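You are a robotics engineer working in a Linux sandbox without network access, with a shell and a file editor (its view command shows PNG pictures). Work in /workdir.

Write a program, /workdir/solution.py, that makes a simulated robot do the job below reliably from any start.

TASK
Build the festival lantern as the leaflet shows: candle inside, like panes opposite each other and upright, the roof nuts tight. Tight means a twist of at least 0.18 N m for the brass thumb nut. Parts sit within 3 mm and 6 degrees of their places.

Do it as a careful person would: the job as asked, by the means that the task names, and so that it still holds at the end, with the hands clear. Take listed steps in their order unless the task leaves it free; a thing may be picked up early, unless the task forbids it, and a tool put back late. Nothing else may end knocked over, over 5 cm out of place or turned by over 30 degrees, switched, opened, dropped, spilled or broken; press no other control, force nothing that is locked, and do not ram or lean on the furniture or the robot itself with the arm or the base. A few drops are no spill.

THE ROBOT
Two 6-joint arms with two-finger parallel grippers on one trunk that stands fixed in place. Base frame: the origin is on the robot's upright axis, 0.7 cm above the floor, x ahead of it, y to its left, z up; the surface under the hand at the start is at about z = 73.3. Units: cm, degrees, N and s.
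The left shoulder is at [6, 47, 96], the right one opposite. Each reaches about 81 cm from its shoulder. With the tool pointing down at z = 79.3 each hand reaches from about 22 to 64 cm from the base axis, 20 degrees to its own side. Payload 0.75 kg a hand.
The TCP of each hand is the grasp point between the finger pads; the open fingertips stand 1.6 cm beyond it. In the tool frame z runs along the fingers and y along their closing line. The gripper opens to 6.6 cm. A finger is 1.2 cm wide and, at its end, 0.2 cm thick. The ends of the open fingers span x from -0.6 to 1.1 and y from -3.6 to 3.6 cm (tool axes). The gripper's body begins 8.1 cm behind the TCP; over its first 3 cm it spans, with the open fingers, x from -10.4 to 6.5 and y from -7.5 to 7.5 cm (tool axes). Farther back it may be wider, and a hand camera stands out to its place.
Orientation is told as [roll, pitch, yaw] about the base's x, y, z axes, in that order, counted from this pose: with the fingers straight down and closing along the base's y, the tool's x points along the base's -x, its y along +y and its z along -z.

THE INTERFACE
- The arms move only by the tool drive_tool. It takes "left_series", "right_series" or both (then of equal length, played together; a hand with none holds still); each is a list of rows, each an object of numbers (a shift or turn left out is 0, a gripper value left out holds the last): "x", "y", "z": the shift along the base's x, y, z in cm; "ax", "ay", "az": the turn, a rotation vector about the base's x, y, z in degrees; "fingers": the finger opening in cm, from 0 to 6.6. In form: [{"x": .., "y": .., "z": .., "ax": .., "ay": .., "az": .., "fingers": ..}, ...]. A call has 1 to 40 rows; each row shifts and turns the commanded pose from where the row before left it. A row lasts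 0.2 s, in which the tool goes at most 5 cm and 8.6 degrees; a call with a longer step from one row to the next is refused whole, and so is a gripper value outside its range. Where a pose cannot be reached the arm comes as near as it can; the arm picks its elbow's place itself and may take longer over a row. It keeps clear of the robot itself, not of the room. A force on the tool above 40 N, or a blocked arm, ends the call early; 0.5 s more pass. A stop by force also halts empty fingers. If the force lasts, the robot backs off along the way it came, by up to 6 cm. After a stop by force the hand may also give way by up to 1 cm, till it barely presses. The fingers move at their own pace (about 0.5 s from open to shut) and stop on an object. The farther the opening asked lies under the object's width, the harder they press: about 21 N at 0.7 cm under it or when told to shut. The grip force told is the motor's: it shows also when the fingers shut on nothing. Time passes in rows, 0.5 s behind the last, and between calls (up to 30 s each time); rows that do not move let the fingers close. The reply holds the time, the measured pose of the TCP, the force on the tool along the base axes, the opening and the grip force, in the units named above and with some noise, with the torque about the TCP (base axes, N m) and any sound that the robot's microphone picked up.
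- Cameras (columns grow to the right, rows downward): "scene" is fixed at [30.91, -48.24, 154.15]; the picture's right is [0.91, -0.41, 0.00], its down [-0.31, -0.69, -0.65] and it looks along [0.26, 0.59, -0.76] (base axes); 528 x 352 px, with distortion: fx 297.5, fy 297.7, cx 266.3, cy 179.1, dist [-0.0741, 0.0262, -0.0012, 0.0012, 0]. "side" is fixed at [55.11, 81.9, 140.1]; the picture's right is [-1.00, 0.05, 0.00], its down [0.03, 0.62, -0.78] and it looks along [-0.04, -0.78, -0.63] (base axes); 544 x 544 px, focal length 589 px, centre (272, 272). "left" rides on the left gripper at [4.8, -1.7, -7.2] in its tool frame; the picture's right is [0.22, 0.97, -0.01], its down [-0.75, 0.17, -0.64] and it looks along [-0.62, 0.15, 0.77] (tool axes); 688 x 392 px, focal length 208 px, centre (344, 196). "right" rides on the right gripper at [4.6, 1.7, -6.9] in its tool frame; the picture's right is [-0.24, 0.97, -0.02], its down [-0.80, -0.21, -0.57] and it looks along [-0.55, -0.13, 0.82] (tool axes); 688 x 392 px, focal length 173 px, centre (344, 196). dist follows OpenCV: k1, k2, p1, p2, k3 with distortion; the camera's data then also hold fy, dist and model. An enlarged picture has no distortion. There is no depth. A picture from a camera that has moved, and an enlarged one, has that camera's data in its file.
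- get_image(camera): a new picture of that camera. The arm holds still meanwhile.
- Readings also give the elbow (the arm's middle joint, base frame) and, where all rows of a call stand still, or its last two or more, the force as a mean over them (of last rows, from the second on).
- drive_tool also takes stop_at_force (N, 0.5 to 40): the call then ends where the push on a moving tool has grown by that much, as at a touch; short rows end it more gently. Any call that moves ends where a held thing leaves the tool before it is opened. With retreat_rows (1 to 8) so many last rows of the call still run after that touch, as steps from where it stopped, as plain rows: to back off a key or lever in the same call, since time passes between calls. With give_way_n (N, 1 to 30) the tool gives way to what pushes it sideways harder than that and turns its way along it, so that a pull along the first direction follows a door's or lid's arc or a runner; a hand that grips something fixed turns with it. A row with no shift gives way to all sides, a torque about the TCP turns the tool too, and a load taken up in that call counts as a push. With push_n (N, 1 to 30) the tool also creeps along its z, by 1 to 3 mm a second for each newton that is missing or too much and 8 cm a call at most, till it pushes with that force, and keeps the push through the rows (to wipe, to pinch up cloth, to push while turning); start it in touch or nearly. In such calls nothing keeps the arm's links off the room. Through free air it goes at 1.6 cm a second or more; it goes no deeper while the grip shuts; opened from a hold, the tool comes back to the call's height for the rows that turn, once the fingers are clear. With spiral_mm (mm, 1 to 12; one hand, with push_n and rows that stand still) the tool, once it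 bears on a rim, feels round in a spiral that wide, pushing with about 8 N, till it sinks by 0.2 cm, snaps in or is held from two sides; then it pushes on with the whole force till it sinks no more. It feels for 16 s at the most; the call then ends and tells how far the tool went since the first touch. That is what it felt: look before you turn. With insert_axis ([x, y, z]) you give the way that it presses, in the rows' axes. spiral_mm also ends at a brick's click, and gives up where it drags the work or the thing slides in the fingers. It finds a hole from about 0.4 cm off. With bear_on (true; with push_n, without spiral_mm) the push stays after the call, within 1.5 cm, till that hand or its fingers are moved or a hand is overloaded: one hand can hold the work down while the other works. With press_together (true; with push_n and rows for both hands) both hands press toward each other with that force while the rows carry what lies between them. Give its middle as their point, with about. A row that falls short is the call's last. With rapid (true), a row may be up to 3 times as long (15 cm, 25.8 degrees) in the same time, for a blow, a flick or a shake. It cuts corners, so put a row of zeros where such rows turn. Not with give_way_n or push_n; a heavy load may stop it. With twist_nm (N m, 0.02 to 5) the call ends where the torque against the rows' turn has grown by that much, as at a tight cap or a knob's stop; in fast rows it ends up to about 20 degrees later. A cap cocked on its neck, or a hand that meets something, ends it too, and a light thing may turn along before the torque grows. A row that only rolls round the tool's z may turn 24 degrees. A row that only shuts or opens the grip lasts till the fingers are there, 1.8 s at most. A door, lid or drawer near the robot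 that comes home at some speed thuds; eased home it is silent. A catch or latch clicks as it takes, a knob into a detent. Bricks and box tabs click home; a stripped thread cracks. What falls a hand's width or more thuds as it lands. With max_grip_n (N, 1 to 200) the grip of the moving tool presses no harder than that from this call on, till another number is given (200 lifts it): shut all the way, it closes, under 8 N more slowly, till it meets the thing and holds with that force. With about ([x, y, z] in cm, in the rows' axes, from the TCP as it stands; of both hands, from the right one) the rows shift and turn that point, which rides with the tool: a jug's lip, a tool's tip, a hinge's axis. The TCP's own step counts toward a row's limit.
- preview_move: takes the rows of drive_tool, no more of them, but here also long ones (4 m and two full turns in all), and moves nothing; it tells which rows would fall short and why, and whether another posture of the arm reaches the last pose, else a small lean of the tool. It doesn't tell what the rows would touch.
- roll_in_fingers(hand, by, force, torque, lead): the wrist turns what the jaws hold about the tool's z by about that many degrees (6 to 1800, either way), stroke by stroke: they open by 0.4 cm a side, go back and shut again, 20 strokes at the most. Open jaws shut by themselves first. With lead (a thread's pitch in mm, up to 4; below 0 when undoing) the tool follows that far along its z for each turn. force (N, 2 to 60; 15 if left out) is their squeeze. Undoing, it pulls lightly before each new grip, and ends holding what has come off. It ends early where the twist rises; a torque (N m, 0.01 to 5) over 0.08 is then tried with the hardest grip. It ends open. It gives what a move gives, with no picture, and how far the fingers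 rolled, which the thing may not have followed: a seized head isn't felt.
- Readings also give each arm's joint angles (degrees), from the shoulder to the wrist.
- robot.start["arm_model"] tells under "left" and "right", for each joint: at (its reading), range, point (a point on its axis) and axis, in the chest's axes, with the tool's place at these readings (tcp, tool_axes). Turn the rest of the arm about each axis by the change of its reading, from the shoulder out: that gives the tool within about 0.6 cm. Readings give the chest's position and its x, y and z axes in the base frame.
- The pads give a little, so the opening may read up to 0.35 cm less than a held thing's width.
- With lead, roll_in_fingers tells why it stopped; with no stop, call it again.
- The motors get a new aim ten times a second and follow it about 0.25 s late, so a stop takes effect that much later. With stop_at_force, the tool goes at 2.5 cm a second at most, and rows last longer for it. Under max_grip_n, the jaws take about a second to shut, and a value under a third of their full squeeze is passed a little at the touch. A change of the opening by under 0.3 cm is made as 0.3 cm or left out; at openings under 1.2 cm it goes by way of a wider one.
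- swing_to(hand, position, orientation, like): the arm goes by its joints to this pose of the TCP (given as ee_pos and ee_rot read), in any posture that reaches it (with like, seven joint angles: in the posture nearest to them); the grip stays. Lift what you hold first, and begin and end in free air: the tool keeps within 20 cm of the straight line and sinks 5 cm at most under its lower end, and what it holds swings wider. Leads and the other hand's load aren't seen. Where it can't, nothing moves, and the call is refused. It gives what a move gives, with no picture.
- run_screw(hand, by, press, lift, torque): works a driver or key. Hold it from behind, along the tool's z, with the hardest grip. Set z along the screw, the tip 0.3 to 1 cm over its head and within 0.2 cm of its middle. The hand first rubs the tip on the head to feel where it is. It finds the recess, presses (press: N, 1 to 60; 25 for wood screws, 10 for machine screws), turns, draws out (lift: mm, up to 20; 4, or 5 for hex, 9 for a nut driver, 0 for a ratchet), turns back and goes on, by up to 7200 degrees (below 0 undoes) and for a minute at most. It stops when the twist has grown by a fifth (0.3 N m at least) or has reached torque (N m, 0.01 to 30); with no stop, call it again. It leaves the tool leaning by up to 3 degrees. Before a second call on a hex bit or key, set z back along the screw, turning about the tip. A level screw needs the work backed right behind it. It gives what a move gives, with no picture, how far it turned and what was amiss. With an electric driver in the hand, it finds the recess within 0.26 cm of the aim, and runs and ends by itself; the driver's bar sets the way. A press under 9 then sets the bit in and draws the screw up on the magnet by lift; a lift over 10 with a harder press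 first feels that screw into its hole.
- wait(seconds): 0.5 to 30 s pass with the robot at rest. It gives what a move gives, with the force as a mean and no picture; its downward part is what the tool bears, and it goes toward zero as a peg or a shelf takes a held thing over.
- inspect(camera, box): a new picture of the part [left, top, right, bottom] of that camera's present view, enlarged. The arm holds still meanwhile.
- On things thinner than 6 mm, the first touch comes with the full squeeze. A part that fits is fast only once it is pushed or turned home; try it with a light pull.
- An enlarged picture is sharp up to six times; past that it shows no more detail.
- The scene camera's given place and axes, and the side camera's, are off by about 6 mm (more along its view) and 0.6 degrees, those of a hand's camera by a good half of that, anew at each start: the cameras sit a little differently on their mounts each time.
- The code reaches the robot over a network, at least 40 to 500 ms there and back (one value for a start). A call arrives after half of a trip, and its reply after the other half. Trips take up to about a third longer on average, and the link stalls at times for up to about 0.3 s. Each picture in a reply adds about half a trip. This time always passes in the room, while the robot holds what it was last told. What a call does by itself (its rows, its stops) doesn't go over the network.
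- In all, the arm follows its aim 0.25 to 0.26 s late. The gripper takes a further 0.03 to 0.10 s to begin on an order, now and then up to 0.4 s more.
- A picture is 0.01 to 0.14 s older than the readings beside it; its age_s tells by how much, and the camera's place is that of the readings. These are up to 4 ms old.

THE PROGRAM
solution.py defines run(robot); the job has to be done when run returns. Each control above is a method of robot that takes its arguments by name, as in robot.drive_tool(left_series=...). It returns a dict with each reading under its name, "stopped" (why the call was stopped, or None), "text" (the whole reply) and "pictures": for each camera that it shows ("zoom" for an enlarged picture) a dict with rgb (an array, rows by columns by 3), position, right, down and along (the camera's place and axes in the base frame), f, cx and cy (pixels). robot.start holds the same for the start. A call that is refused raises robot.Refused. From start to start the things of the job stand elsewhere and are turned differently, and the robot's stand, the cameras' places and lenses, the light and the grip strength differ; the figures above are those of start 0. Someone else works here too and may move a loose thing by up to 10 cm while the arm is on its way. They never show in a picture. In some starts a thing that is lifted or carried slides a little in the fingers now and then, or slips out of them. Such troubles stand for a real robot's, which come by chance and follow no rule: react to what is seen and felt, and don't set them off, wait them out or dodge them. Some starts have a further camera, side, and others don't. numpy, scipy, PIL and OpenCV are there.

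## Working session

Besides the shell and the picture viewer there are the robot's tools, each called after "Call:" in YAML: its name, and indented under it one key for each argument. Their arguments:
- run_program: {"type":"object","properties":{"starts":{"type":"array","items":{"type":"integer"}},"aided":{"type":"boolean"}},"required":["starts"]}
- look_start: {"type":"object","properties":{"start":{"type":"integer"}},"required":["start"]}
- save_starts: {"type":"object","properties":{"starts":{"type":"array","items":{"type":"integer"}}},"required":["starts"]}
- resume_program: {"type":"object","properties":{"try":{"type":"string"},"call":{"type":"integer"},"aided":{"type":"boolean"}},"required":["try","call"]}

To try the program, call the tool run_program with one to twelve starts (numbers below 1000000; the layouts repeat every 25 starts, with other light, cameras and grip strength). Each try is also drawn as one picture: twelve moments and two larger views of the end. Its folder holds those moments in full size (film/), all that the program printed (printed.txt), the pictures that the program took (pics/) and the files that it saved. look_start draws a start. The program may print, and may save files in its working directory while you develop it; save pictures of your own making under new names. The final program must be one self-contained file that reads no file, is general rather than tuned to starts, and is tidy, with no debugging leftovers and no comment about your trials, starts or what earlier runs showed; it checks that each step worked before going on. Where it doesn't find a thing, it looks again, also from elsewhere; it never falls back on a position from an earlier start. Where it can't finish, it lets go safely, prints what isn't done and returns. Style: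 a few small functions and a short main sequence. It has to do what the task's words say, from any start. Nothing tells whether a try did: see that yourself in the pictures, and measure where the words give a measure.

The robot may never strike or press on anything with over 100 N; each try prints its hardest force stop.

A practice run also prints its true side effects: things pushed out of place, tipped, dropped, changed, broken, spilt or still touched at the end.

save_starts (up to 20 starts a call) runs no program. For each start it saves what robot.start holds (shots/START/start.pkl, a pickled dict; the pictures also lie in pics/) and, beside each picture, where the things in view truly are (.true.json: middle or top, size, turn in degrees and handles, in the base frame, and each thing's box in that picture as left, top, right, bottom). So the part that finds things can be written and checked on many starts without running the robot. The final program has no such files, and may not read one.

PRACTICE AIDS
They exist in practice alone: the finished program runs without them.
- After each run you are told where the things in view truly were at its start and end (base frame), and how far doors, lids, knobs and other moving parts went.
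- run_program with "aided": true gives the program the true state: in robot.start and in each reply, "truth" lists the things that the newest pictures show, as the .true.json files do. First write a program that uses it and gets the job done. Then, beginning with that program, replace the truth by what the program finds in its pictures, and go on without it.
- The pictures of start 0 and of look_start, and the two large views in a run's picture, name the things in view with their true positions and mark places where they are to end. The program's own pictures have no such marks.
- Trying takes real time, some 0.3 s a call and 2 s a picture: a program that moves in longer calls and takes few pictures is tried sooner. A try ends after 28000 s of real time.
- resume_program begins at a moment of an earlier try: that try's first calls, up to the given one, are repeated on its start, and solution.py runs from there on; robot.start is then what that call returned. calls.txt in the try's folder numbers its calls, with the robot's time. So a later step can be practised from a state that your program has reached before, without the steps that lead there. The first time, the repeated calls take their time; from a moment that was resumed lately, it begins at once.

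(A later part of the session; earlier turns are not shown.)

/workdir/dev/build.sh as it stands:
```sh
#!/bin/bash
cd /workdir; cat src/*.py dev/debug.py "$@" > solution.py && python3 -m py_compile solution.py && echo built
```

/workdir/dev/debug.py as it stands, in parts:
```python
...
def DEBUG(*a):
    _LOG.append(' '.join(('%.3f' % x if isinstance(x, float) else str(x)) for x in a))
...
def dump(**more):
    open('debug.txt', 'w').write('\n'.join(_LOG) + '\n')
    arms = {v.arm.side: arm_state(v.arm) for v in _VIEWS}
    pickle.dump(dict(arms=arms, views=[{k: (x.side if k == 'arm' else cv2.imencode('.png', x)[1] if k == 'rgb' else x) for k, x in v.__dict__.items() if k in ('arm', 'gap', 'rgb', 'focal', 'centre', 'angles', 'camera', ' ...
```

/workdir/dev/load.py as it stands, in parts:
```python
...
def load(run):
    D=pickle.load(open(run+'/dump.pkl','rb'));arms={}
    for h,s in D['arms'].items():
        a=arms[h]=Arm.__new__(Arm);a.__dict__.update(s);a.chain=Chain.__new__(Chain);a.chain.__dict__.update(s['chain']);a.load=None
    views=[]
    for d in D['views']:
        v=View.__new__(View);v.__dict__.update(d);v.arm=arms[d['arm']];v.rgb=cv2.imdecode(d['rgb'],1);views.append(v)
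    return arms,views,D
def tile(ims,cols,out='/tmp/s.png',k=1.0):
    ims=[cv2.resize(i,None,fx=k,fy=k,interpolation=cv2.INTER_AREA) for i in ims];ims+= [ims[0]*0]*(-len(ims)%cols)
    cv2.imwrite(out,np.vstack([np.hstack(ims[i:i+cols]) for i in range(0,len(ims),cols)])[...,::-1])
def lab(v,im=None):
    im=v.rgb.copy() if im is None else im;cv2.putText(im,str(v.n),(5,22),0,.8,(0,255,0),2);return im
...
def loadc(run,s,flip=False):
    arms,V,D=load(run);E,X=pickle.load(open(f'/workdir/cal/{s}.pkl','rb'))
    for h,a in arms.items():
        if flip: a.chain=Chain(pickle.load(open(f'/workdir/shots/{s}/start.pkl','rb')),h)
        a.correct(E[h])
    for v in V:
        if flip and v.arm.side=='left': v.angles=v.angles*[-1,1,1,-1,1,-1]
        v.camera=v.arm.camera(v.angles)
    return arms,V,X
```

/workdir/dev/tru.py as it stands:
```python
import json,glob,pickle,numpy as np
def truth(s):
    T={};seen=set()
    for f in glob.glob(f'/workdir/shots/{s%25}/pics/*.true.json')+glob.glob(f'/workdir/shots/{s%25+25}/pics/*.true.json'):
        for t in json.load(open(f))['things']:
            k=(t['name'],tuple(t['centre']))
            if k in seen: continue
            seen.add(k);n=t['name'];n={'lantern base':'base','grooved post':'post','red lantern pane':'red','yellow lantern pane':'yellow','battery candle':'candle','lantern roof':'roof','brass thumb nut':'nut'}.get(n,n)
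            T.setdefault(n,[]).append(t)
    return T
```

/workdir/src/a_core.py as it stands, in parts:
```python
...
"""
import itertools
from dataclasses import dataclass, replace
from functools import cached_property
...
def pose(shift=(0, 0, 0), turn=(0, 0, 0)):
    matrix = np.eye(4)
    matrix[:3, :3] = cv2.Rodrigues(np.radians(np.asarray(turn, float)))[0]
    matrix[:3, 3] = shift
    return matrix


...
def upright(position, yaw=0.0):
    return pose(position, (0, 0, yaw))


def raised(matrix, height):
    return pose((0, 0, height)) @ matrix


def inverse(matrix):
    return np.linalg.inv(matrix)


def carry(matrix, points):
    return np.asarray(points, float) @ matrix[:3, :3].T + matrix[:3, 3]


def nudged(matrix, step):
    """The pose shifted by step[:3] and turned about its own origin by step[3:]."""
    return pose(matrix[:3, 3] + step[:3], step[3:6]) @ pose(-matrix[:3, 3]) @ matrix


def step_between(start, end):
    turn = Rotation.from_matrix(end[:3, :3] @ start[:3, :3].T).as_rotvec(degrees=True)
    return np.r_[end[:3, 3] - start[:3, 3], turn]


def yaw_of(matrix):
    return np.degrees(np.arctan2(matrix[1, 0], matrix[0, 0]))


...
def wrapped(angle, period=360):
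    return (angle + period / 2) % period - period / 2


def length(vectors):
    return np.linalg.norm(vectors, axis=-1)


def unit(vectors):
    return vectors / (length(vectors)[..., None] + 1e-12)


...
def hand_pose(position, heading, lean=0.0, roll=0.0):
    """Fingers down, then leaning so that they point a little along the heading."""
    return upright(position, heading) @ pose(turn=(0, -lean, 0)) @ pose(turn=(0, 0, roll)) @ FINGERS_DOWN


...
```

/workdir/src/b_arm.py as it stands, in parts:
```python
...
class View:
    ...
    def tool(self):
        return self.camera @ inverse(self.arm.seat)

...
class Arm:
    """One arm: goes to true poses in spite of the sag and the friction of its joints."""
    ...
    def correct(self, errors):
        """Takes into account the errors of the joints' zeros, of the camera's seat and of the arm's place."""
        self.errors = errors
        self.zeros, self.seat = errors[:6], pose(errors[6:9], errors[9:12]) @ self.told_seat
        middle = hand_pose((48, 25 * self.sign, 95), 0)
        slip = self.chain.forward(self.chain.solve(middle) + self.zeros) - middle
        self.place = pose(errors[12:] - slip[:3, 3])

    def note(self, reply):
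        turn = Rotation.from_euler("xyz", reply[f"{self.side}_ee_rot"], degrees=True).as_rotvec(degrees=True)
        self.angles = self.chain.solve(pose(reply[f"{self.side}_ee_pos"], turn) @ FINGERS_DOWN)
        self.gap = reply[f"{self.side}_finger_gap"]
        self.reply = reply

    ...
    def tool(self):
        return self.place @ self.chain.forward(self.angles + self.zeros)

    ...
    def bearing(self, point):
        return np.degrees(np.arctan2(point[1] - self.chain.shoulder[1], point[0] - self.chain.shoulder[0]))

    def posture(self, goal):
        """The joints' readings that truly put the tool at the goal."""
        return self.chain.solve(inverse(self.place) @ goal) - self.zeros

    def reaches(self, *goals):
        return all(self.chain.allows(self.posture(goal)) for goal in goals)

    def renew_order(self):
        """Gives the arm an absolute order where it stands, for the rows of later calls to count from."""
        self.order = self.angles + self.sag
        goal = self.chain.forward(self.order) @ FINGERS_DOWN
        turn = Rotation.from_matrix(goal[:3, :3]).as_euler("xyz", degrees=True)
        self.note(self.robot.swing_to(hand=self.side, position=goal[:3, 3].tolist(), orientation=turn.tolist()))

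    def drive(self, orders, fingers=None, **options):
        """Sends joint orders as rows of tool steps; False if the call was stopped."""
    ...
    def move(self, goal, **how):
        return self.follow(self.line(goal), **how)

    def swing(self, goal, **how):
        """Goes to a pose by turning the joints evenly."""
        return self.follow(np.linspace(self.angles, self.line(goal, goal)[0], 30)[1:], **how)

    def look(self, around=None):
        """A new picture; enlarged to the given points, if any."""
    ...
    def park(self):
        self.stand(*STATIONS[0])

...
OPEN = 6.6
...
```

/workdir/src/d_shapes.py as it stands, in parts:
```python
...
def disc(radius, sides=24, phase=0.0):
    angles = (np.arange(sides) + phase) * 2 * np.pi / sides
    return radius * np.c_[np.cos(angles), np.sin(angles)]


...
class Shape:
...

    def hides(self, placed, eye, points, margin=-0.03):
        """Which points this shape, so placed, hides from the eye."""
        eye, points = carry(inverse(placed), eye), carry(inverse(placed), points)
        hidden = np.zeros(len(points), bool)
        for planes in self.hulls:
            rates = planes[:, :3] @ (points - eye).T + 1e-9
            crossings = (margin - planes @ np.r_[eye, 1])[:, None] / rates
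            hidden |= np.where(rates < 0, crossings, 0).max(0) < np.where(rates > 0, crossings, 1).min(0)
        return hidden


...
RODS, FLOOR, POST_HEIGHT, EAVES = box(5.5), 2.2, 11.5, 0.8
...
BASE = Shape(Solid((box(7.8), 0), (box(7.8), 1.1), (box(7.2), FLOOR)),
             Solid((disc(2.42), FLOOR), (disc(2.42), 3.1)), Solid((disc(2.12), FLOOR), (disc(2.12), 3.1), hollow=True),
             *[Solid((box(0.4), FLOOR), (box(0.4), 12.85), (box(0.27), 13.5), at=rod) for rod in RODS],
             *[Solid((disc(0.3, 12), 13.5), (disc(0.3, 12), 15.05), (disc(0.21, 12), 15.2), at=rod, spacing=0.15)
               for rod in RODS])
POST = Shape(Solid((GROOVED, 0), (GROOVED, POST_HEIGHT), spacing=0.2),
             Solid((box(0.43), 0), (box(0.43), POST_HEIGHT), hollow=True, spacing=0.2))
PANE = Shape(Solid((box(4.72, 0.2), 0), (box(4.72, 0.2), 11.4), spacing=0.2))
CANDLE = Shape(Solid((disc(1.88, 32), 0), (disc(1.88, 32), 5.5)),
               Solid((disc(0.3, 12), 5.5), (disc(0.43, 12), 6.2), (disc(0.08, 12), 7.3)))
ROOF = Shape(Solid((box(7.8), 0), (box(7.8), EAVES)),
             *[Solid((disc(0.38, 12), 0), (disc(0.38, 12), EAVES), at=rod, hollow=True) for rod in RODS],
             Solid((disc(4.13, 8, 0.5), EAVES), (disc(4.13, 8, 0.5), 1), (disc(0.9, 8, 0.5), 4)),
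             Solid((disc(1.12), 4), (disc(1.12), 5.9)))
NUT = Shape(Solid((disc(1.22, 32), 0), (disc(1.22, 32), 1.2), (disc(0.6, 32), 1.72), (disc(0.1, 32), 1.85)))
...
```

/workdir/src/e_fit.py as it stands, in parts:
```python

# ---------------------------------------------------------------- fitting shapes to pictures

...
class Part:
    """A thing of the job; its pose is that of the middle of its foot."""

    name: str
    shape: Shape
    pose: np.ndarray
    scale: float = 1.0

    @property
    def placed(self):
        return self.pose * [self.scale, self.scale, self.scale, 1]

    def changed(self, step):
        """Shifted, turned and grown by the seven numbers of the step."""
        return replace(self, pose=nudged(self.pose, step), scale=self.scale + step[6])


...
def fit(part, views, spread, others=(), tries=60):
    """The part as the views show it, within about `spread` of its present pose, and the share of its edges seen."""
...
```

```bash
cd /workdir && cat > dev/mkpreset.py <<'E'
import pickle,glob,re,numpy as np
P={}
for f in glob.glob('/workdir/cal/parts*.pkl'):
    s=int(re.findall(r'\d+',f)[0]);E,X=pickle.load(open(f'/workdir/cal/{s}.pkl','rb'));parts=pickle.load(open(f,'rb'))[0]
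    st=pickle.load(open(f'/workdir/shots/{s}/start.pkl','rb'))
    P[round(st['pictures']['left']['f']+1000*round(st['pictures']['right']['f']),1)]=(s,{k:np.round(v,4).tolist() for k,v in E.items()},[(n,np.round(p,5).tolist(),round(float(k),4)) for n,p,k in parts])
open('/workdir/dev/preset.py','w').write('\nPRESET='+repr(P)+'''
def preset(robot,arms):
    st=robot.start;s,E,parts=PRESET[round(st['pictures']['left']['f']+1000*round(st['pictures']['right']['f']),1)]
    for a in arms: a.correct(np.array(E[a.side]))
    S=dict(base=BASE,post=POST,red=PANE,yellow=PANE,candle=CANDLE,roof=ROOF,nut=NUT)
    return [Part(n,S[n],np.array(p),k) for n,p,k in parts]
''')
for k,(s,E,parts) in sorted(P.items(),key=lambda t:t[1][0]):
    if s in (0,22): print(s,[(n,np.round(np.array(p)[:3,3],1).tolist(),round(np.degrees(np.arctan2(p[1][0],p[0][0])))) for n,p,k in parts],parts[0][2])
E
python3 dev/mkpreset.py
cat > exp/e6.py <<'E'

def run(robot):
  try:
    try: print(len(open('/workdir/cal/22.pkl','rb').read()))
    except Exception as e: print(e)
    arms=L,R=Arm(robot,'left'),Arm(robot,'right');parts=preset(robot,arms)
    R.park()
    base=parts[0];B=base.placed;b=B[:3,3]
    rods=carry(B,np.c_[RODS,[7.5]*4]);rod=min(rods,key=lambda p:length(p[:2]-[20,12]))
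    h=L.bearing(rod)+wrapped(yaw_of(B)-L.bearing(rod),90)
    G=hand_pose(rod,h,20)@pose((-.37,0,-1.2))
    L.swing(raised(G@pose((0,0,-8)),10),fingers=4);L.move(G@pose((0,0,-5)));L.move(G,pace=.4)
    L.drive([L.order]*4,fingers=0);L.look()
    way=unit(np.array([31,7])-b[:2]);end=np.r_[np.array([31,7])+7.7*way,rod[2]]
    L.move(hand_pose(end,h,5)@pose((-.37,0,-1.2)),pace=.4,learn=False);L.look();DEBUG(L.angles)
    L.drive([L.order]*4,fingers=4);L.move(raised(L.tool,12));L.park();robot.get_image(camera='scene')
  finally: dump()
E
dev/build.sh dev/preset.py exp/e6.py
```

```text
0 [('base', [59.2, 9.5, 73.3], -99), ('roof', [62.0, -13.8, 73.1], -94), ('candle', [56.7, -27.3, 73.2], 111), ('nut', [46.4, -4.9, 73.3], 81), ('nut', [47.5, -10.3, 73.3], 72), ('nut', [41.0, -15.7, 73.5], 49), ('nut', [47.1, -27.5, 73.4], 61), ('post', [47.5, 45.3, 74.2], 90), ('post', [54.2, 45.7, 74.1], -34), ('post', [59.3, 42.6, 74.1], -70), ('post', [64.4, 43.5, 74.2], -116), ('red', [49.2, 30.8, 74.3], -84), ('red', [55.1, 31.5, 74.0], -83), ('yellow', [61.0, 32.0, 73.9], -83), ('yellow', [66.9, 32.8, 73.9], -84)] 0.9934
22 [('base', [53.4, 9.8, 74.1], -73), ('roof', [67.4, -16.8, 73.8], -85), ('candle', [57.7, -32.5, 73.9], 113), ('nut', [44.8, -10.0, 74.1], 105), ('nut', [52.5, -16.5, 74.0], 138), ('nut', [40.0, -12.6, 74.2], 111), ('nut', [49.1, -12.4, 74.1], 72), ('post', [47.9, 41.6, 75.3], -22), ('post', [54.4, 43.7, 75.3], -76), ('post', [59.1, 47.9, 75.2], -136), ('post', [64.4, 47.1, 75.2], 121), ('red', [67.8, 37.0, 75.2], -71), ('red', [62.4, 35.1, 75.0], -72), ('yellow', [56.8, 33.3, 75.2], -71), ('yellow', [50.9, 31.3, 75.3], -71)] 1.0
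built
```

Call:
run_program:
  starts: [22]

```text
start 22: the program ran to its end; ended at 34 s after 14 calls; force stops 0; side effects: none; picture: runs/017_start22/film.png
truly, at the start (base frame, cm): lantern base middle [53.3, 9.3, 81.7], turned -73.0 degrees; grooved post middle [47.5, 41.1, 80.9], turned -21.0 degrees; grooved post middle [54.0, 43.2, 80.9], turned -75.0 degrees; grooved post middle [58.7, 47.5, 80.9], turned -137.0 degrees; grooved post middle [64.0, 46.7, 80.9], turned 120.0 degrees; red lantern pane middle [67.5, 36.6, 80.8], turned -71.0 degrees; yellow lantern pane middle [56.2, 32.7, 80.8], turned -71.0 degrees; red lantern pane middle [61.8, 34.6, 80.8], turned -71.0 degrees; yellow lantern pane middle [50.5, 30.8, 80.8], turned -71.0 degrees; battery candle middle [58.0, -32.9, 77.8], turned 113.0 degrees; lantern roof middle [67.6, -17.1, 77.1], turned -85.0 degrees; brass thumb nut middle [44.9, -10.6, 75.1], turned 105.0 degrees; brass thumb nut middle [52.7, -17.0, 75.1], turned 138.0 degrees; brass thumb nut middle [40.2, -13.2, 75.1], turned 111.0 degrees; brass thumb nut middle [49.3, -12.9, 75.1], turned 72.0 degrees; pine parts board middle [57.4, 37.9, 75.6], turned -71.0 degrees
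truly, at the end (base frame, cm): lantern base middle [32.1, 5.8, 81.7], turned -43.0 degrees; grooved post middle [47.5, 41.1, 80.9], turned -21.0 degrees; grooved post middle [54.0, 43.2, 80.9], turned -75.0 degrees; grooved post middle [58.7, 47.5, 80.9], turned -137.0 degrees; grooved post middle [64.0, 46.7, 80.9], turned 120.0 degrees; red lantern pane middle [67.5, 36.6, 80.8], turned -71.0 degrees; yellow lantern pane middle [56.2, 32.7, 80.8], turned -71.0 degrees; red lantern pane middle [61.8, 34.6, 80.8], turned -71.0 degrees; yellow lantern pane middle [50.5, 30.8, 80.8], turned -71.0 degrees; battery candle middle [58.0, -32.9, 77.8], turned 113.0 degrees; lantern roof middle [67.6, -17.1, 77.1], turned -85.0 degrees; brass thumb nut middle [44.9, -10.6, 75.1], turned 105.0 degrees; brass thumb nut middle [52.7, -17.0, 75.1], turned 138.0 degrees; brass thumb nut middle [40.2, -13.2, 75.1], turned 111.0 degrees; brass thumb nut middle [49.3, -12.9, 75.1], turned 72.0 degrees; white melon seed dish middle [49.0, -42.5, 75.9], turned 31.0 degrees
63259
```

View /workdir/runs/017_start22/film.png

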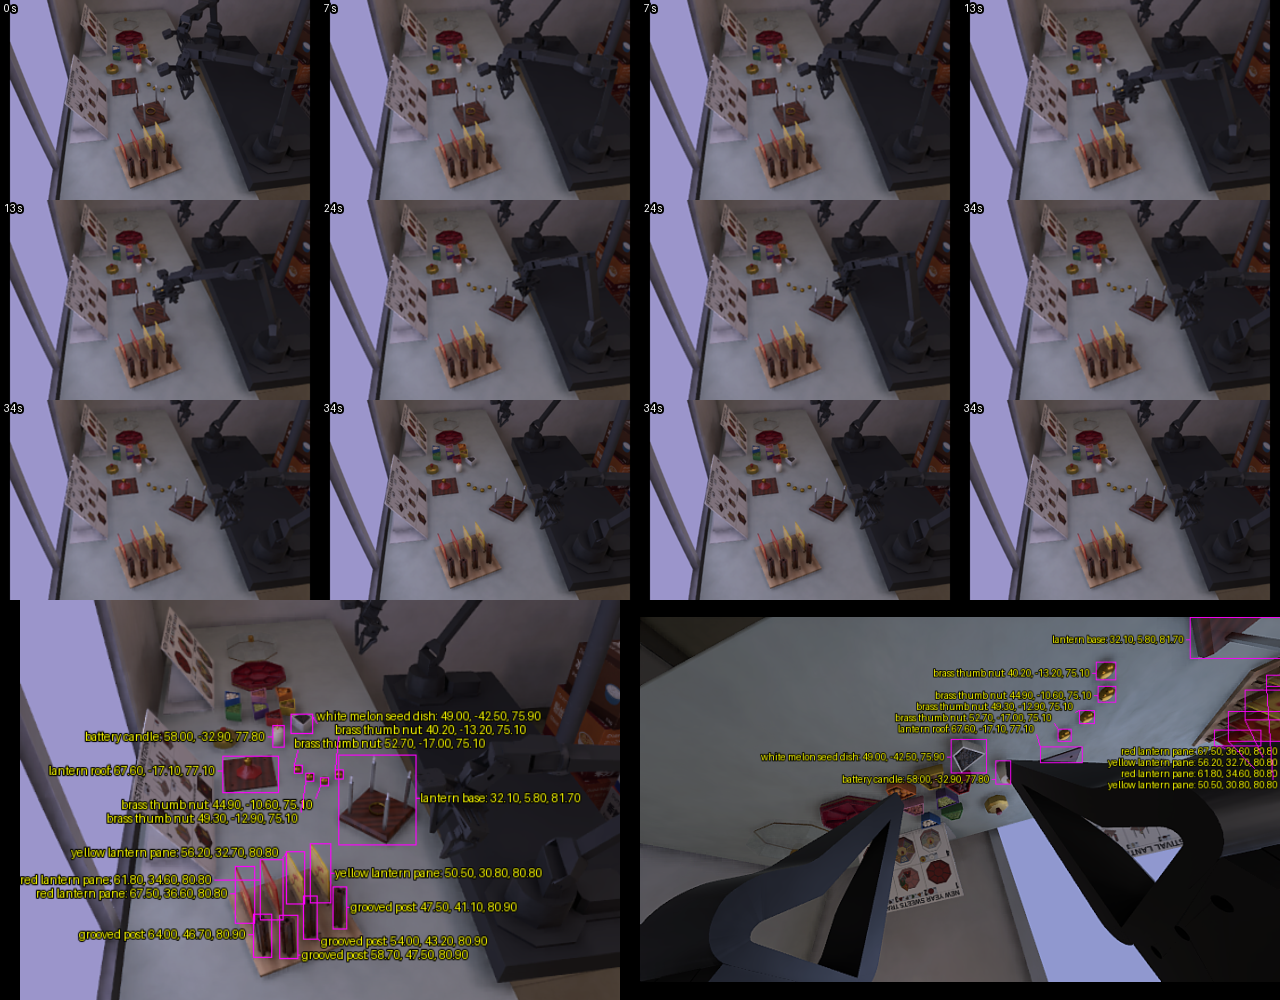

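```bash
cd /workdir && cat runs/017_start22/debug.txt; ls runs/017_start22/film; python3 -c "
import pickle
s=pickle.load(open('shots/0/start.pkl','rb'));print(s['arm_model']['left']['range'])"
```

```text
    . t6.5 r n20 [ 29.96 -43.87 102.58] lag[-0.53 -0.03  0.93  0.19 -0.6  -0.58] gap 6.60 0N F[2.4, 0.6, 2.5]   
    . t11.1 l n19 [ 45.8   16.13 100.2 ] lag[-0.19  0.42 -0.32 -0.16 -0.11  0.32] gap 4.00 0N F[-4.1, 1.7, 0.2]   
    . t13.4 l n8 [46.02 15.07 87.48] lag[-0.03  0.42  0.77 -0.37 -0.37  0.13] gap 4.00 0N F[0.8, 0.0, 2.4]   
    . t15.7 l n8 [46.46 13.64 82.95] lag[-0.28  0.94 -0.69  0.03 -0.16 -0.2 ] gap 4.00 0N F[-3.8, 2.4, 0.8]   
    . t17.5 l n4 [46.43 13.57 82.96] lag[-0.17  0.8  -0.49  0.09 -0.19 -0.07] gap 0.78 30N F[-6.8, 4.0, 2.4]   
    . view 0 left f=212
    . t24.4 l n29 [24.32  6.22 82.84] lag[-1.28  0.88 -0.74 -0.14  0.57  0.35] gap 1.04 30N F[2.0, 3.2, 1.4]   
    . view 1 left f=212
[-64.39  27.86  96.77  -0.64  53.83   8.38]
    . t26.5 l n4 [23.26  5.73 82.82] lag[ 0.17  0.82 -0.7  -0.14  0.57  0.3 ] gap 4.03 0N F[-1.0, 1.8, 0.4]   
    . t28.8 l n8 [23.2   5.76 94.89] lag[ 0.05 -0.49 -0.7   0.04  0.4  -0.07] gap 4.03 0N F[0.6, -1.2, -2.6]   
    . t34.0 l n22 [ 29.79  44.01 102.54] lag[ 0.41  0.65  0.29 -0.07 -0.21  0.09] gap 6.60 0N F[2.1, -0.6, 2.1]   
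00_0s.png
01_7s.png
02_7s.png
03_13s.png
04_13s.png
05_24s.png
06_24s.png
07_34s.png
08_34s.png
09_34s.png
10_34s.png
11_34s.png
[[-175.0, 175.0], [-104.0, 70.0], [0.0, 0.0], [2.0, 178.0], [-175.0, 175.0], [-105.0, 126.0], [-175.0, 175.0]]
```

```bash
cd /workdir && python3 - <<'E'
import re
p='src/e_fit.py';s=open(p).read()
s=s.replace('''    scale: float = 1.0

''','''    scale: float = 1.0
    pivot: np.ndarray = field(default_factory=pose)

''')
s=s.replace('''        """Shifted, turned and grown by the seven numbers of the step."""
        return replace(self, pose=nudged(self.pose, step), scale=self.scale + step[6])
''','''        """Shifted, turned and grown by the seven numbers of the step, which count in the pivot's axes."""
        change = self.pivot @ pose(step[:3], step[3:6]) @ inverse(self.pivot)
        return replace(self, pose=self.pose @ change, scale=self.scale + step[6])

    @property
    def corners(self):
        return carry(self.placed, self.shape.corners)
''')
open(p,'w').write(s)
p='src/a_core.py';s=open(p).read()
s=s.replace("import dataclass, replace","import dataclass, field, replace").replace("import itertools\n","import copy\nimport itertools\n")
open(p,'w').write(s)
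p='src/d_shapes.py';s=open(p).read()
s=s.replace('''    def hides(self, placed''','''    def joined(self, other, at):
        """This shape with another one built on at the given pose."""
        both, edges = copy.copy(self), other.edges @ at[:3, :3].T
        edges[:, 0] += at[:3, 3]
        both.edges, both.corners = np.r_[self.edges, edges], np.r_[self.corners, carry(at, other.corners)]
        both.hulls = self.hulls + [planes @ inverse(at) for planes in other.hulls]
        return both

    def hides(self, placed''')
open(p,'w').write(s)
E
cat > exp/lib.py <<'E'

PAD=pose((0.37,0,1.0))
STAND=np.array([.5,.5,.25,.7,.7,3,0]); HELD=np.array([.25,.04,.3,1,3,1.5,0]); SEATED=np.array([.2,.2,.2,.3,.3,1,0])
def rel(a,b): return step_between(np.eye(4),inverse(a)@b)
def measure(part,views,spread,parts,tries=30):
    new,score=fit(part,views,spread,parts,tries)
    DEBUG('  measure',part.name,'%.2f'%score,rel(part.pose,new.pose),new.pose[:3,3]);part.pose=new.pose
    return score
def grasp_at(part,height,heading,lean,cant=0):
    return upright(carry(part.pose,(0,0,height)),heading)@pose(turn=(cant,0,0))@hand_pose((0,0,0),0,lean)@inverse(PAD)
def pick(arm,part,parts,height,heading,lean,width,cant=0,up=13):
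    G=grasp_at(part,height,heading,lean,cant);y0=yaw_of(part.pose)
    H=raised(G,7);way=np.r_[unit(arm.chain.shoulder[:2]-G[:2,3]),0]
    def within(H):
        while not arm.reaches(H): H=pose(way*.5)@H
        return H
    arm.swing(within(raised(G,max(7,97-G[2,3]))),fingers=OPEN);arm.move(within(H))
    measure(part,[arm.look(part.corners)],STAND*([1,1,1,4,1,1,1] if part.shape is PANE else 1),parts,60)
    if part.shape in(POST,PANE): heading+=wrapped(yaw_of(part.pose)-y0)
    G=grasp_at(part,height,heading,lean,cant)
    arm.move(raised(G,3),fingers=width+1.6,pace=.5);arm.move(raised(G,.8),pace=.3);arm.move(G,pace=.3)
    DEBUG('at grasp',rel(G,arm.tool))
    arm.drive([arm.order],fingers=0);DEBUG('shut',rel(G,arm.tool))
    hold=inverse(grasp_at(part,height,heading,lean))@part.pose;part.pivot=inverse(hold)@PAD
    arm.move(raised(G,3),pace=.4);arm.move(within(raised(G,up)),pace=.7)
    part.pose=arm.tool@hold
    measure(part,[arm.look(part.corners)],HELD,parts,60)
    return inverse(arm.tool)@part.pose
def settle(arm,goal,tip,n=4):
    for k in range(n):
        arm.move(goal,pace=.3)
        e=(arm.tool@tip-goal@tip)[:3,3];DEBUG('   settle',e)
        if length(e[:2])<.04 and abs(e[2])<.15: break
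def align(arm,part,hold,lantern,seat,entry,parts):
    for k in range(2):
        settle(arm,lantern.pose@seat@pose((0,0,entry+.8))@inverse(hold),hold)
        part.pose=arm.tool@hold;v=arm.look();w=arm.look(np.r_[carry(lantern.pose@seat,np.c_[disc(part.shape.radius+2),[entry]*24])])
        measure(part,[v,w],HELD,parts);hold=inverse(arm.tool)@part.pose
        measure(lantern,[v,w],SEATED,parts)
        DEBUG('aligned',rel(lantern.pose@seat@pose((0,0,entry+.8)),part.pose))
    settle(arm,lantern.pose@seat@pose((0,0,entry+.5))@inverse(hold),hold)
    return hold
def eye(a,target,dist,lean,roll=0,turn=0):
    g=hand_pose(target,a.bearing(target)+turn,lean,roll)
    return g@pose(-(a.seat[:3,3]+dist*unit(np.array([-0.25,0.08*a.sign,1]))))
def relook(a,base,parts,spread):
    V=[]
    for turn,lean in((-50,15),(50,15),(0,5)):
        a.swing(eye(a,carry(base.pose,(0,0,12)),22,lean,0,turn),fingers=OPEN);V.append(a.look())
    measure(base,V,spread,parts,100);return V
E
cat > exp/e7.py <<'E'

def run(robot):
  try:
    arms=L,R=Arm(robot,'left'),Arm(robot,'right');parts=preset(robot,arms)
    base=parts[0];base.pose=upright((32.2,6.2,74.1),-43);s=base.scale
    relook(L,base,parts,STAND)
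    posts=[p for p in parts if p.name=='post']
    rods=sorted(RODS,key=lambda r:-length(carry(base.placed,[*r,0])-L.chain.shoulder))
    for post,rod,lean in zip(posts,rods,(15,10,5,12)):
        b=L.bearing(post.pose[:3,3]);h=b+wrapped(yaw_of(post.pose)-b,90)
        hold=pick(L,post,parts,10*s,h,lean,2.2)
        seats=[upright(np.r_[rod,FLOOR]*s,a) for a in(0,90,180,270)]
        seat=min(seats,key=lambda S:abs(L.posture(base.pose@S@inverse(hold))[5]))
        entry=13*s
        L.move(base.pose@seat@pose((0,0,entry+2.5))@inverse(hold))
        hold=align(L,post,hold,base,seat,entry,parts)
        for z in (entry-.7,entry-1.5,entry-2.2,entry-3,entry-4,4,1,0,-.3):
            g=base.pose@seat@pose((0,0,z));L.move(g@inverse(hold),pace=.3,learn=False)
            e=rel(g,L.tool@hold);DEBUG('down',z,e)
            if e[2]>.6: L.look();return
        L.drive([L.order],fingers=4);L.move(raised(L.tool,6),pace=.5)
        post.pose=base.pose@seat;post.pivot=pose()
    V=relook(L,base,parts,SEATED)
    for p in posts: measure(p,V,np.array([.2,.2,.3,.3,.3,5,0]),parts);DEBUG(rel(base.pose,p.pose))
    L.park()
  finally: dump(parts=[(p.name,p.pose,p.scale) for p in parts])
E
tail -3 runs/017_start22/calls.txt | cut -c1-200
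sed -i "s/st=robot.start;s,E,parts=PRESET.*/s,E,parts=PRESET[round(arms[0].lens['f']+1000*round(arms[1].lens['f']),1)]/" dev/mkpreset.py; python3 dev/mkpreset.py >/dev/null
cat >> dev/debug.py <<'E'
def restart(robot, s):
    st = pickle.load(open(f'/workdir/shots/{s}/start.pkl', 'rb')); now = robot.start; arms = []
    keep = Arm.renew_order; Arm.renew_order = lambda self: None
    class Fake: start = st
    for h in ('left', 'right'):
        a = Arm(Fake, h); a.robot = robot; arms.append(a)
    Arm.renew_order = keep
    for a in arms: a.note(robot.wait(seconds=0.5)); a.renew_order()
    return arms
E
sed -i "s/arms=L,R=Arm(robot,'left'),Arm(robot,'right');/arms=L,R=restart(robot,22);/" exp/e7.py
dev/build.sh dev/preset.py exp/lib.py exp/e7.py
```

```text
12 28.8 s drive_tool
13 34.0 s drive_tool
14 34.2 s get_image
built
```

Call:
resume_program:
  try: "017_start22"
  call: 13

```text
start 22: the program ran to its end; ended at 295 s after 158 calls; force stops 0; side effects: none; picture: runs/018_start22/film.png
truly, at the start (base frame, cm): lantern base middle [53.3, 9.3, 81.7], turned -73.0 degrees; grooved post middle [47.5, 41.1, 80.9], turned -21.0 degrees; grooved post middle [54.0, 43.2, 80.9], turned -75.0 degrees; grooved post middle [58.7, 47.5, 80.9], turned -137.0 degrees; grooved post middle [64.0, 46.7, 80.9], turned 120.0 degrees; red lantern pane middle [67.5, 36.6, 80.8], turned -71.0 degrees; yellow lantern pane middle [56.2, 32.7, 80.8], turned -71.0 degrees; red lantern pane middle [61.8, 34.6, 80.8], turned -71.0 degrees; yellow lantern pane middle [50.5, 30.8, 80.8], turned -71.0 degrees; battery candle middle [58.0, -32.9, 77.8], turned 113.0 degrees; lantern roof middle [67.6, -17.1, 77.1], turned -85.0 degrees; brass thumb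 nut middle [44.9, -10.6, 75.1], turned 105.0 degrees; brass thumb nut middle [52.7, -17.0, 75.1], turned 138.0 degrees; brass thumb nut middle [40.2, -13.2, 75.1], turned 111.0 degrees; brass thumb nut middle [49.3, -12.9, 75.1], turned 72.0 degrees; pine parts board middle [57.4, 37.9, 75.6], turned -71.0 degrees
truly, at the end (base frame, cm): lantern base middle [32.1, 5.8, 81.7], turned -43.0 degrees; grooved post middle [32.3, -1.9, 82.1], turned -43.0 degrees; grooved post middle [39.8, 6.1, 82.1], turned -134.0 degrees; grooved post middle [24.3, 5.5, 82.1], turned 138.0 degrees; grooved post middle [31.7, 13.6, 82.1], turned 46.0 degrees; red lantern pane middle [67.5, 36.6, 80.8], turned -71.0 degrees; yellow lantern pane middle [56.2, 32.7, 80.8], turned -71.0 degrees; red lantern pane middle [61.8, 34.6, 80.8], turned -71.0 degrees; yellow lantern pane middle [50.5, 30.8, 80.8], turned -71.0 degrees; battery candle middle [58.0, -32.9, 77.8], turned 113.0 degrees; lantern roof middle [67.6, -17.1, 77.1], turned -85.0 degrees; brass thumb nut middle [44.9, -10.6, 75.1], turned 105.0 degrees; brass thumb nut middle [52.7, -17.0, 75.1], turned 138.0 degrees; brass thumb nut middle [40.2, -13.2, 75.1], turned 111.0 degrees; brass thumb nut middle [49.3, -12.9, 75.1], turned 72.0 degrees; white melon seed dish middle [49.0, -42.5, 75.9], turned 31.0 degrees
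```

```bash
cd /workdir && grep -v '^    \. ' runs/018_start22/debug.txt | sed -n '1,60p;125,200p'; wc -l runs/018_start22/calls.txt
```

```text
  measure base 0.63 [-0.31  0.18 -0.08  0.24  0.22 -0.33] [32.1   6.54 74.02]
  measure post 0.80 [ 0.04  0.04 -0.17  0.18  0.06  0.36] [47.92 41.62 75.09]
at grasp [ 0.12  0.02  0.02 -0.05  0.15 -0.15]
shut [ 0.11 -0.08  0.04  0.32  0.06 -0.17]
  measure post 0.78 [ 0.1   0.1   0.11  0.67  0.1  -0.12] [48.04 41.7  88.3 ]
   settle [-0.04  0.06 -0.4 ]
   settle [ 0.08  0.01 -0.23]
   settle [ 0.04  0.05 -0.03]
   settle [-0.11 -0.08  0.16]
  measure post 0.81 [ 0.03 -0.01 -0.01 -0.09  0.32  0.3 ] [32.23 -1.43 90.13]
  measure base 0.74 [ 0.03 -0.01  0.02  0.07 -0.11  0.19] [32.11  6.52 74.04]
aligned [-0.01 -0.13  0.13 -0.36  0.38  0.06]
   settle [-0.02  0.03 -0.1 ]
  measure post 0.81 [-0.03  0.03 -0.    0.02  0.06 -0.03] [32.3  -1.27 89.9 ]
  measure base 0.74 [-0.03  0.02 -0.03  0.01 -0.02 -0.03] [32.1   6.55 74.01]
aligned [-0.03  0.02 -0.07  0.03  0.06 -0.06]
   settle [-0.06  0.15 -0.07]
   settle [ 0.09 -0.08  0.25]
   settle [-0.02  0.02 -0.38]
   settle [ 0.   -0.11  0.47]
down 12.300 [ 0.03  0.18 -0.3   0.2  -0.04  0.17]
down 11.500 [-0.02 -0.08 -0.09  0.1  -0.04 -0.15]
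down 10.800 [-0.   -0.04  0.32 -0.01 -0.13  0.02]
down 10.000 [ 0.05  0.04  0.07  0.08 -0.13  0.13]
down 9.000 [ 0.06  0.04  0.06  0.08 -0.13  0.03]
down 4 [ 0.18  0.09  0.24  0.02 -0.41  0.1 ]
down 1 [ 0.17  0.11  0.16 -0.   -0.4   0.08]
down 0 [ 0.16  0.07  0.24 -0.02 -0.39  0.17]
down -0.300 [ 0.24  0.05  0.18  0.08 -0.5  -0.01]
  measure post 0.86 [ 0.03  0.12 -0.18  0.01 -0.06 -0.05] [54.48 43.73 75.09]
at grasp [ 0.05 -0.17 -0.12  0.32 -0.31  0.01]
shut [ 0.1  -0.13  0.03  0.22 -0.11  0.02]
  measure post 0.86 [-0.18  0.05  0.1  -0.31  1.06 -0.2 ] [54.47 43.89 88.14]
   settle [ 0.05  0.24 -0.18]
   settle [-0.06 -0.13 -0.02]
   settle [ 0.01  0.02 -0.01]
  measure post 0.84 [ 0.    0.01 -0.02 -0.24 -0.1   0.46] [39.85  6.72 90.  ]
  measure base 0.70 [ 0.02 -0.03  0.02  0.01  0.05  0.08] [32.1   6.51 74.02]
aligned [-0.05 -0.02 -0.04 -0.03 -0.08  0.55]
   settle [0.06 0.   0.27]
   settle [-0.08  0.09  0.05]
   settle [-0.02  0.01 -0.04]
  measure post 0.85 [ 0.    0.03 -0.07  0.05 -0.07  0.98] [39.84  6.65 89.93]
  measure base 0.70 [-0.02 -0.01 -0.01 -0.01  0.02  0.02] [32.08  6.51 74.02]
aligned [ 0.    0.03 -0.1   0.05 -0.    0.84]
   settle [ 0.05  0.   -0.05]
   settle [ 0.09  0.03 -0.04]
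   settle [-0.07  0.09 -0.05]
   settle [-0.02  0.02 -0.02]
down 12.300 [-0.04 -0.06 -0.28 -0.14 -0.02 -0.18]
down 11.500 [-0.01  0.12  0.11  0.26 -0.04 -0.18]
down 10.800 [ 0.01  0.02  0.07  0.16  0.06 -0.17]
down 10.000 [0.   0.08 0.03 0.16 0.04 0.12]
down 9.000 [-0.01  0.11  0.02  0.16  0.13  0.23]
down 4 [-0.07  0.17  0.21  0.36  0.12  0.21]
down 1 [-0.03  0.2   0.24  0.36  0.11  0.19]
down 0 [-0.03  0.22  0.2   0.36  0.11  0.19]
down -0.300 [-0.04  0.21  0.13  0.36  0.11  0.19]
  measure post 0.91 [-0.14  0.01 -0.16  0.06 -0.02 -1.45] [59.25 48.01 75.05]
at grasp [ 0.02  0.05 -0.06 -0.03  0.17 -0.12]
171 runs/018_start22/calls.txt
```

```bash
cd /workdir && sed -n '20,62p' runs/018_start22/debug.txt | cut -c1-150; tail -22 runs/018_start22/debug.txt | grep -v '^    \. '; python3 -c "
exec(open('dev/load.py').read())
A,V,D=load('runs/018_start22')
print([v.rgb.shape for v in V[3:9]])
tile([cv2.resize(lab(v),(688,392)) for v in V[3:7]+V[-3:-1]],2)"
```

```text
    . view 4 left f=441
  measure post 0.78 [ 0.1   0.1   0.11  0.67  0.1  -0.12] [48.04 41.7  88.3 ]
    . t78.5 l n23 [ 32.26  -1.5  102.28] lag[-0.02 -0.17  0.61  0.1  -0.63  0.06] gap 2.13 30N F[-3.5, 6.3, -3.6]   
    . t80.4 l n5 [ 32.37  -1.37 100.54] lag[ 0.05 -1.4   0.89  0.2  -0.6  -0.21] gap 2.13 30N F[4.2, -7.2, 1.6]   
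   settle [-0.04  0.06 -0.4 ]
    . t81.5 l n2 [ 32.41  -1.31 100.7 ] lag[-0.26 -0.65 -0.21  0.27  0.44 -0.26] gap 2.13 30N F[4.0, -6.0, 0.6]   
   settle [ 0.08  0.01 -0.23]
    . t82.4 l n1 [ 32.35  -1.3  100.9 ] lag[-0.15  0.76 -0.68  0.05  0.36 -0.24] gap 2.13 30N F[-2.3, 4.9, -2.5]   
   settle [ 0.04  0.05 -0.03]
    . t83.4 l n1 [ 32.24  -1.39 101.09] lag[ 0.03  0.74 -0.25  0.03  0.05 -0.14] gap 2.13 30N F[-2.5, 5.3, -2.9]   
   settle [-0.11 -0.08  0.16]
    . view 5 left f=212
    . view 6 left f=700
  measure post 0.81 [ 0.03 -0.01 -0.01 -0.09  0.32  0.3 ] [32.23 -1.43 90.13]
  measure base 0.74 [ 0.03 -0.01  0.02  0.07 -0.11  0.19] [32.11  6.52 74.04]
aligned [-0.01 -0.13  0.13 -0.36  0.38  0.06]
    . t85.2 l n1 [ 32.2   -1.28 100.86] lag[-0.13 -0.59 -0.05  0.15  0.15 -0.15] gap 2.13 30N F[3.1, -8.4, 1.5]   
   settle [-0.02  0.03 -0.1 ]
    . view 7 left f=212
    . view 8 left f=696
  measure post 0.81 [-0.03  0.03 -0.    0.02  0.06 -0.03] [32.3  -1.27 89.9 ]
  measure base 0.74 [-0.03  0.02 -0.03  0.01 -0.02 -0.03] [32.1   6.55 74.01]
aligned [-0.03  0.02 -0.07  0.03  0.06 -0.06]
    . t87.0 l n1 [ 32.16  -1.21 100.55] lag[-0.01 -0.19  0.25  0.02 -0.33 -0.3 ] gap 2.13 30N F[-1.5, 1.9, -1.8]   
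   settle [-0.06  0.15 -0.07]
    . t87.9 l n1 [ 32.26  -1.34 100.88] lag[ 0.05  0.45 -0.13 -0.22 -0.25  0.21] gap 2.13 30N F[-1.7, 4.3, -2.9]   
   settle [ 0.09 -0.08  0.25]
    . t89.0 l n1 [ 32.19  -1.29 100.25] lag[ 0.08  0.64 -0.4  -0.15  0.57  0.07] gap 2.13 31N F[-0.1, 1.0, -0.6]   
   settle [-0.02  0.02 -0.38]
    . t90.1 l n2 [ 32.2   -1.35 101.1 ] lag[ 0.01  0.55  0.33  0.13 -0.35 -0.18] gap 2.13 30N F[-3.2, 4.4, -1.8]   
   settle [ 0.   -0.11  0.47]
    . t92.0 l n5 [32.33 -1.21 99.13] lag[-0.05 -0.17 -0.21 -0.08  0.38 -0.02] gap 2.13 30N F[0.7, -1.6, -1.2]   
down 12.300 [ 0.03  0.18 -0.3   0.2  -0.04  0.17]
    . t93.2 l n2 [32.13 -1.34 98.54] lag[ 0.03  0.1   0.25 -0.28 -0.01  0.05] gap 2.13 30N F[1.3, -3.6, 0.5]   
down 11.500 [-0.02 -0.08 -0.09  0.1  -0.04 -0.15]
    . t94.5 l n3 [32.17 -1.3  98.24] lag[ 0.23  0.37  0.75 -0.19 -0.54 -0.08] gap 2.13 30N F[0.1, -2.5, 1.2]   
down 10.800 [-0.   -0.04  0.32 -0.01 -0.13  0.02]
    . t96.1 l n4 [32.26 -1.28 97.2 ] lag[ 0.14  0.79  0.47 -0.2  -0.19  0.06] gap 2.13 30N F[0.0, -1.0, 0.4]   
down 10.000 [ 0.05  0.04  0.07  0.08 -0.13  0.13]
    . t97.7 l n4 [32.27 -1.29 96.19] lag[ 0.05  0.77  0.48 -0.28 -0.17  0.08] gap 2.13 30N F[0.9, -0.6, 0.6]   
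down 9.000 [ 0.06  0.04  0.06  0.08 -0.13  0.03]
    . t100.4 l n10 [32.37 -1.26 91.37] lag[-0.03  0.98  0.42 -0.05 -0.04 -0.08] gap 2.11 30N F[0.4, -1.6, 1.2]   
down 4 [ 0.18  0.09  0.24  0.02 -0.41  0.1 ]
down 0 [-0.   -0.24  0.16 -0.49  0.09  0.07]
down -0.300 [-0.   -0.25  0.17 -0.39  0.09  0.07]
  measure base 0.64 [-0.01 -0.02  0.02 -0.07 -0.09 -0.11] [32.09  6.55 74.04]
  measure post 0.59 [-0.07  0.06  0.08  0.17 -0.02  1.73] [32.34 -1.15 76.24]
[ 5.43 -5.44  2.26  0.23 -0.18  1.67]
  measure post 0.56 [-0.04  0.01 -0.05  0.04  0.05  1.72] [39.88  6.78 76.18]
[  5.52   5.51   2.15   0.19  -0.02 -88.25]
  measure post 0.57 [ 0.02  0.01  0.09  0.06 -0.04 -0.43] [24.33  6.26 76.25]
[ -5.48  -5.51   2.22  -0.16  -0.02 179.51]
  measure post 0.54 [ 0.08 -0.04 -0.14 -0.11 -0.03 -2.29] [31.92 14.34 76.14]
[-5.45  5.59  2.05  0.06 -0.09 87.82]
[(392, 688, 3), (392, 688, 3), (392, 688, 3), (392, 688, 3), (392, 688, 3), (392, 688, 3)]
```

View /tmp/s.png

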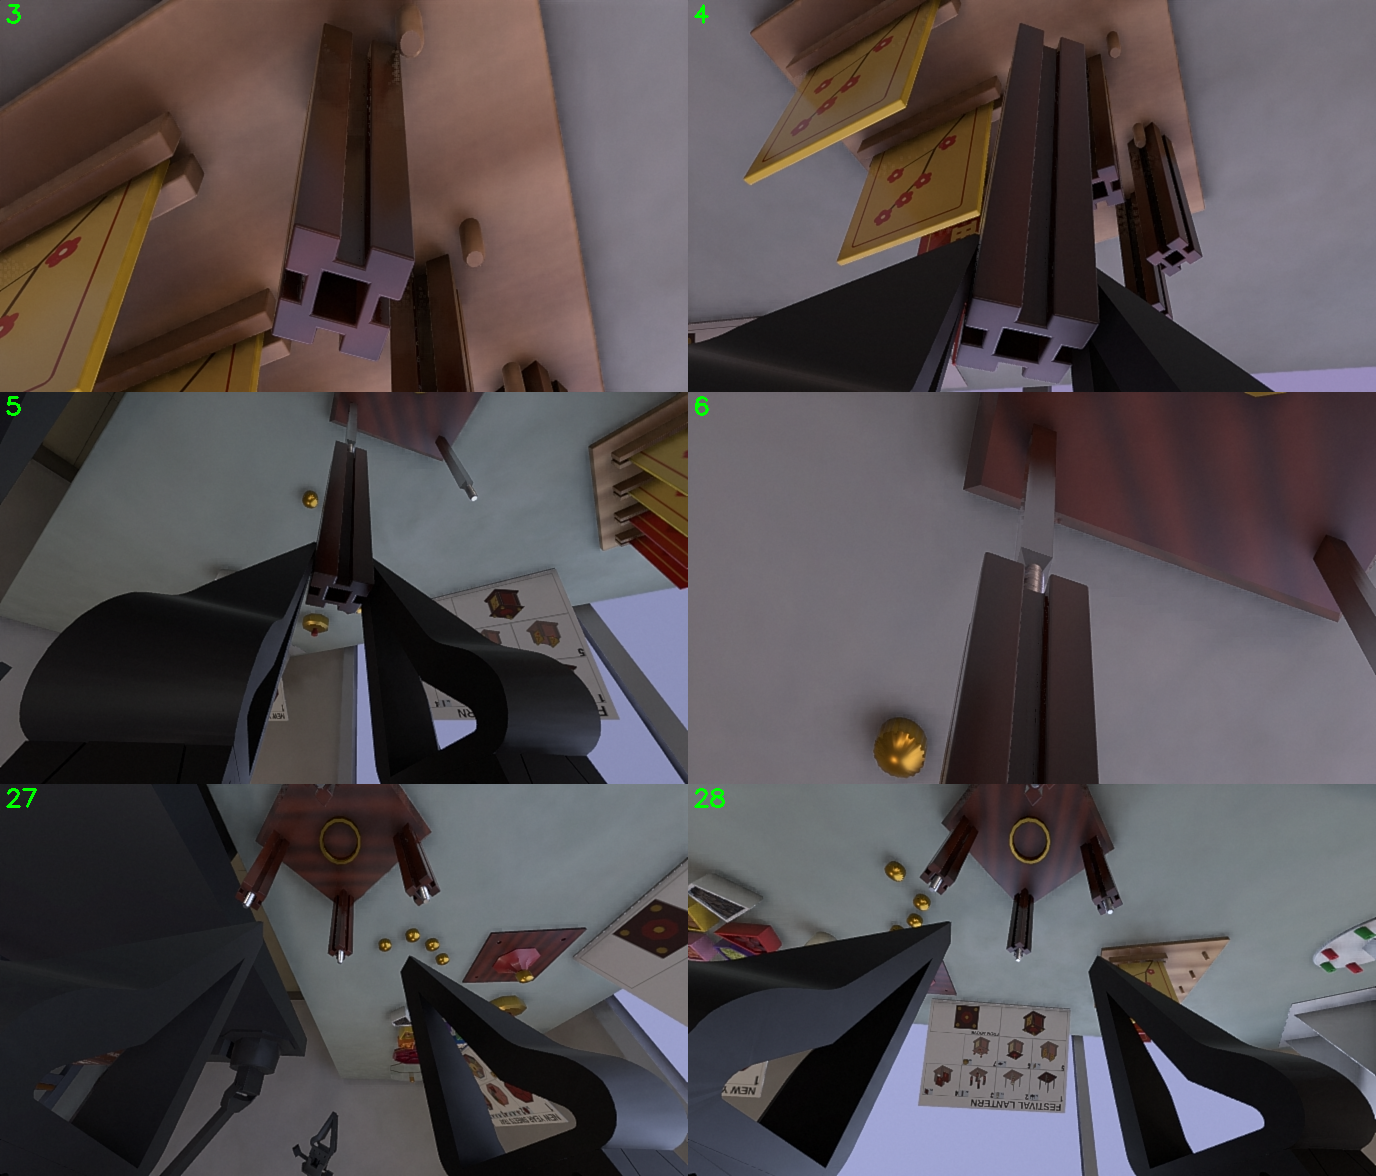

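```bash
cd /workdir && cat > exp/e8.py <<'E'

def run(robot):
  out={}
  try:
    arms=L,R=Arm(robot,'left'),Arm(robot,'right');R.park()
    L.swing(hand_pose((32,6,100),-58,10))
    for name,div,rows,n in(('slow',6,3,20),('mid',2,4,8),('fast',2,1,8)):
        log=out[name]=[]
        for d in (1,-1,1,-1):
            for k in range(n):
                L.drive(np.linspace(L.order,L.order+d*L.friction/div*[1,1,-1,1,1,1],rows+1)[1:]);log.append((L.order,L.angles))
  finally: dump(out=out)
E
dev/build.sh exp/e8.py
```

```text
built
```

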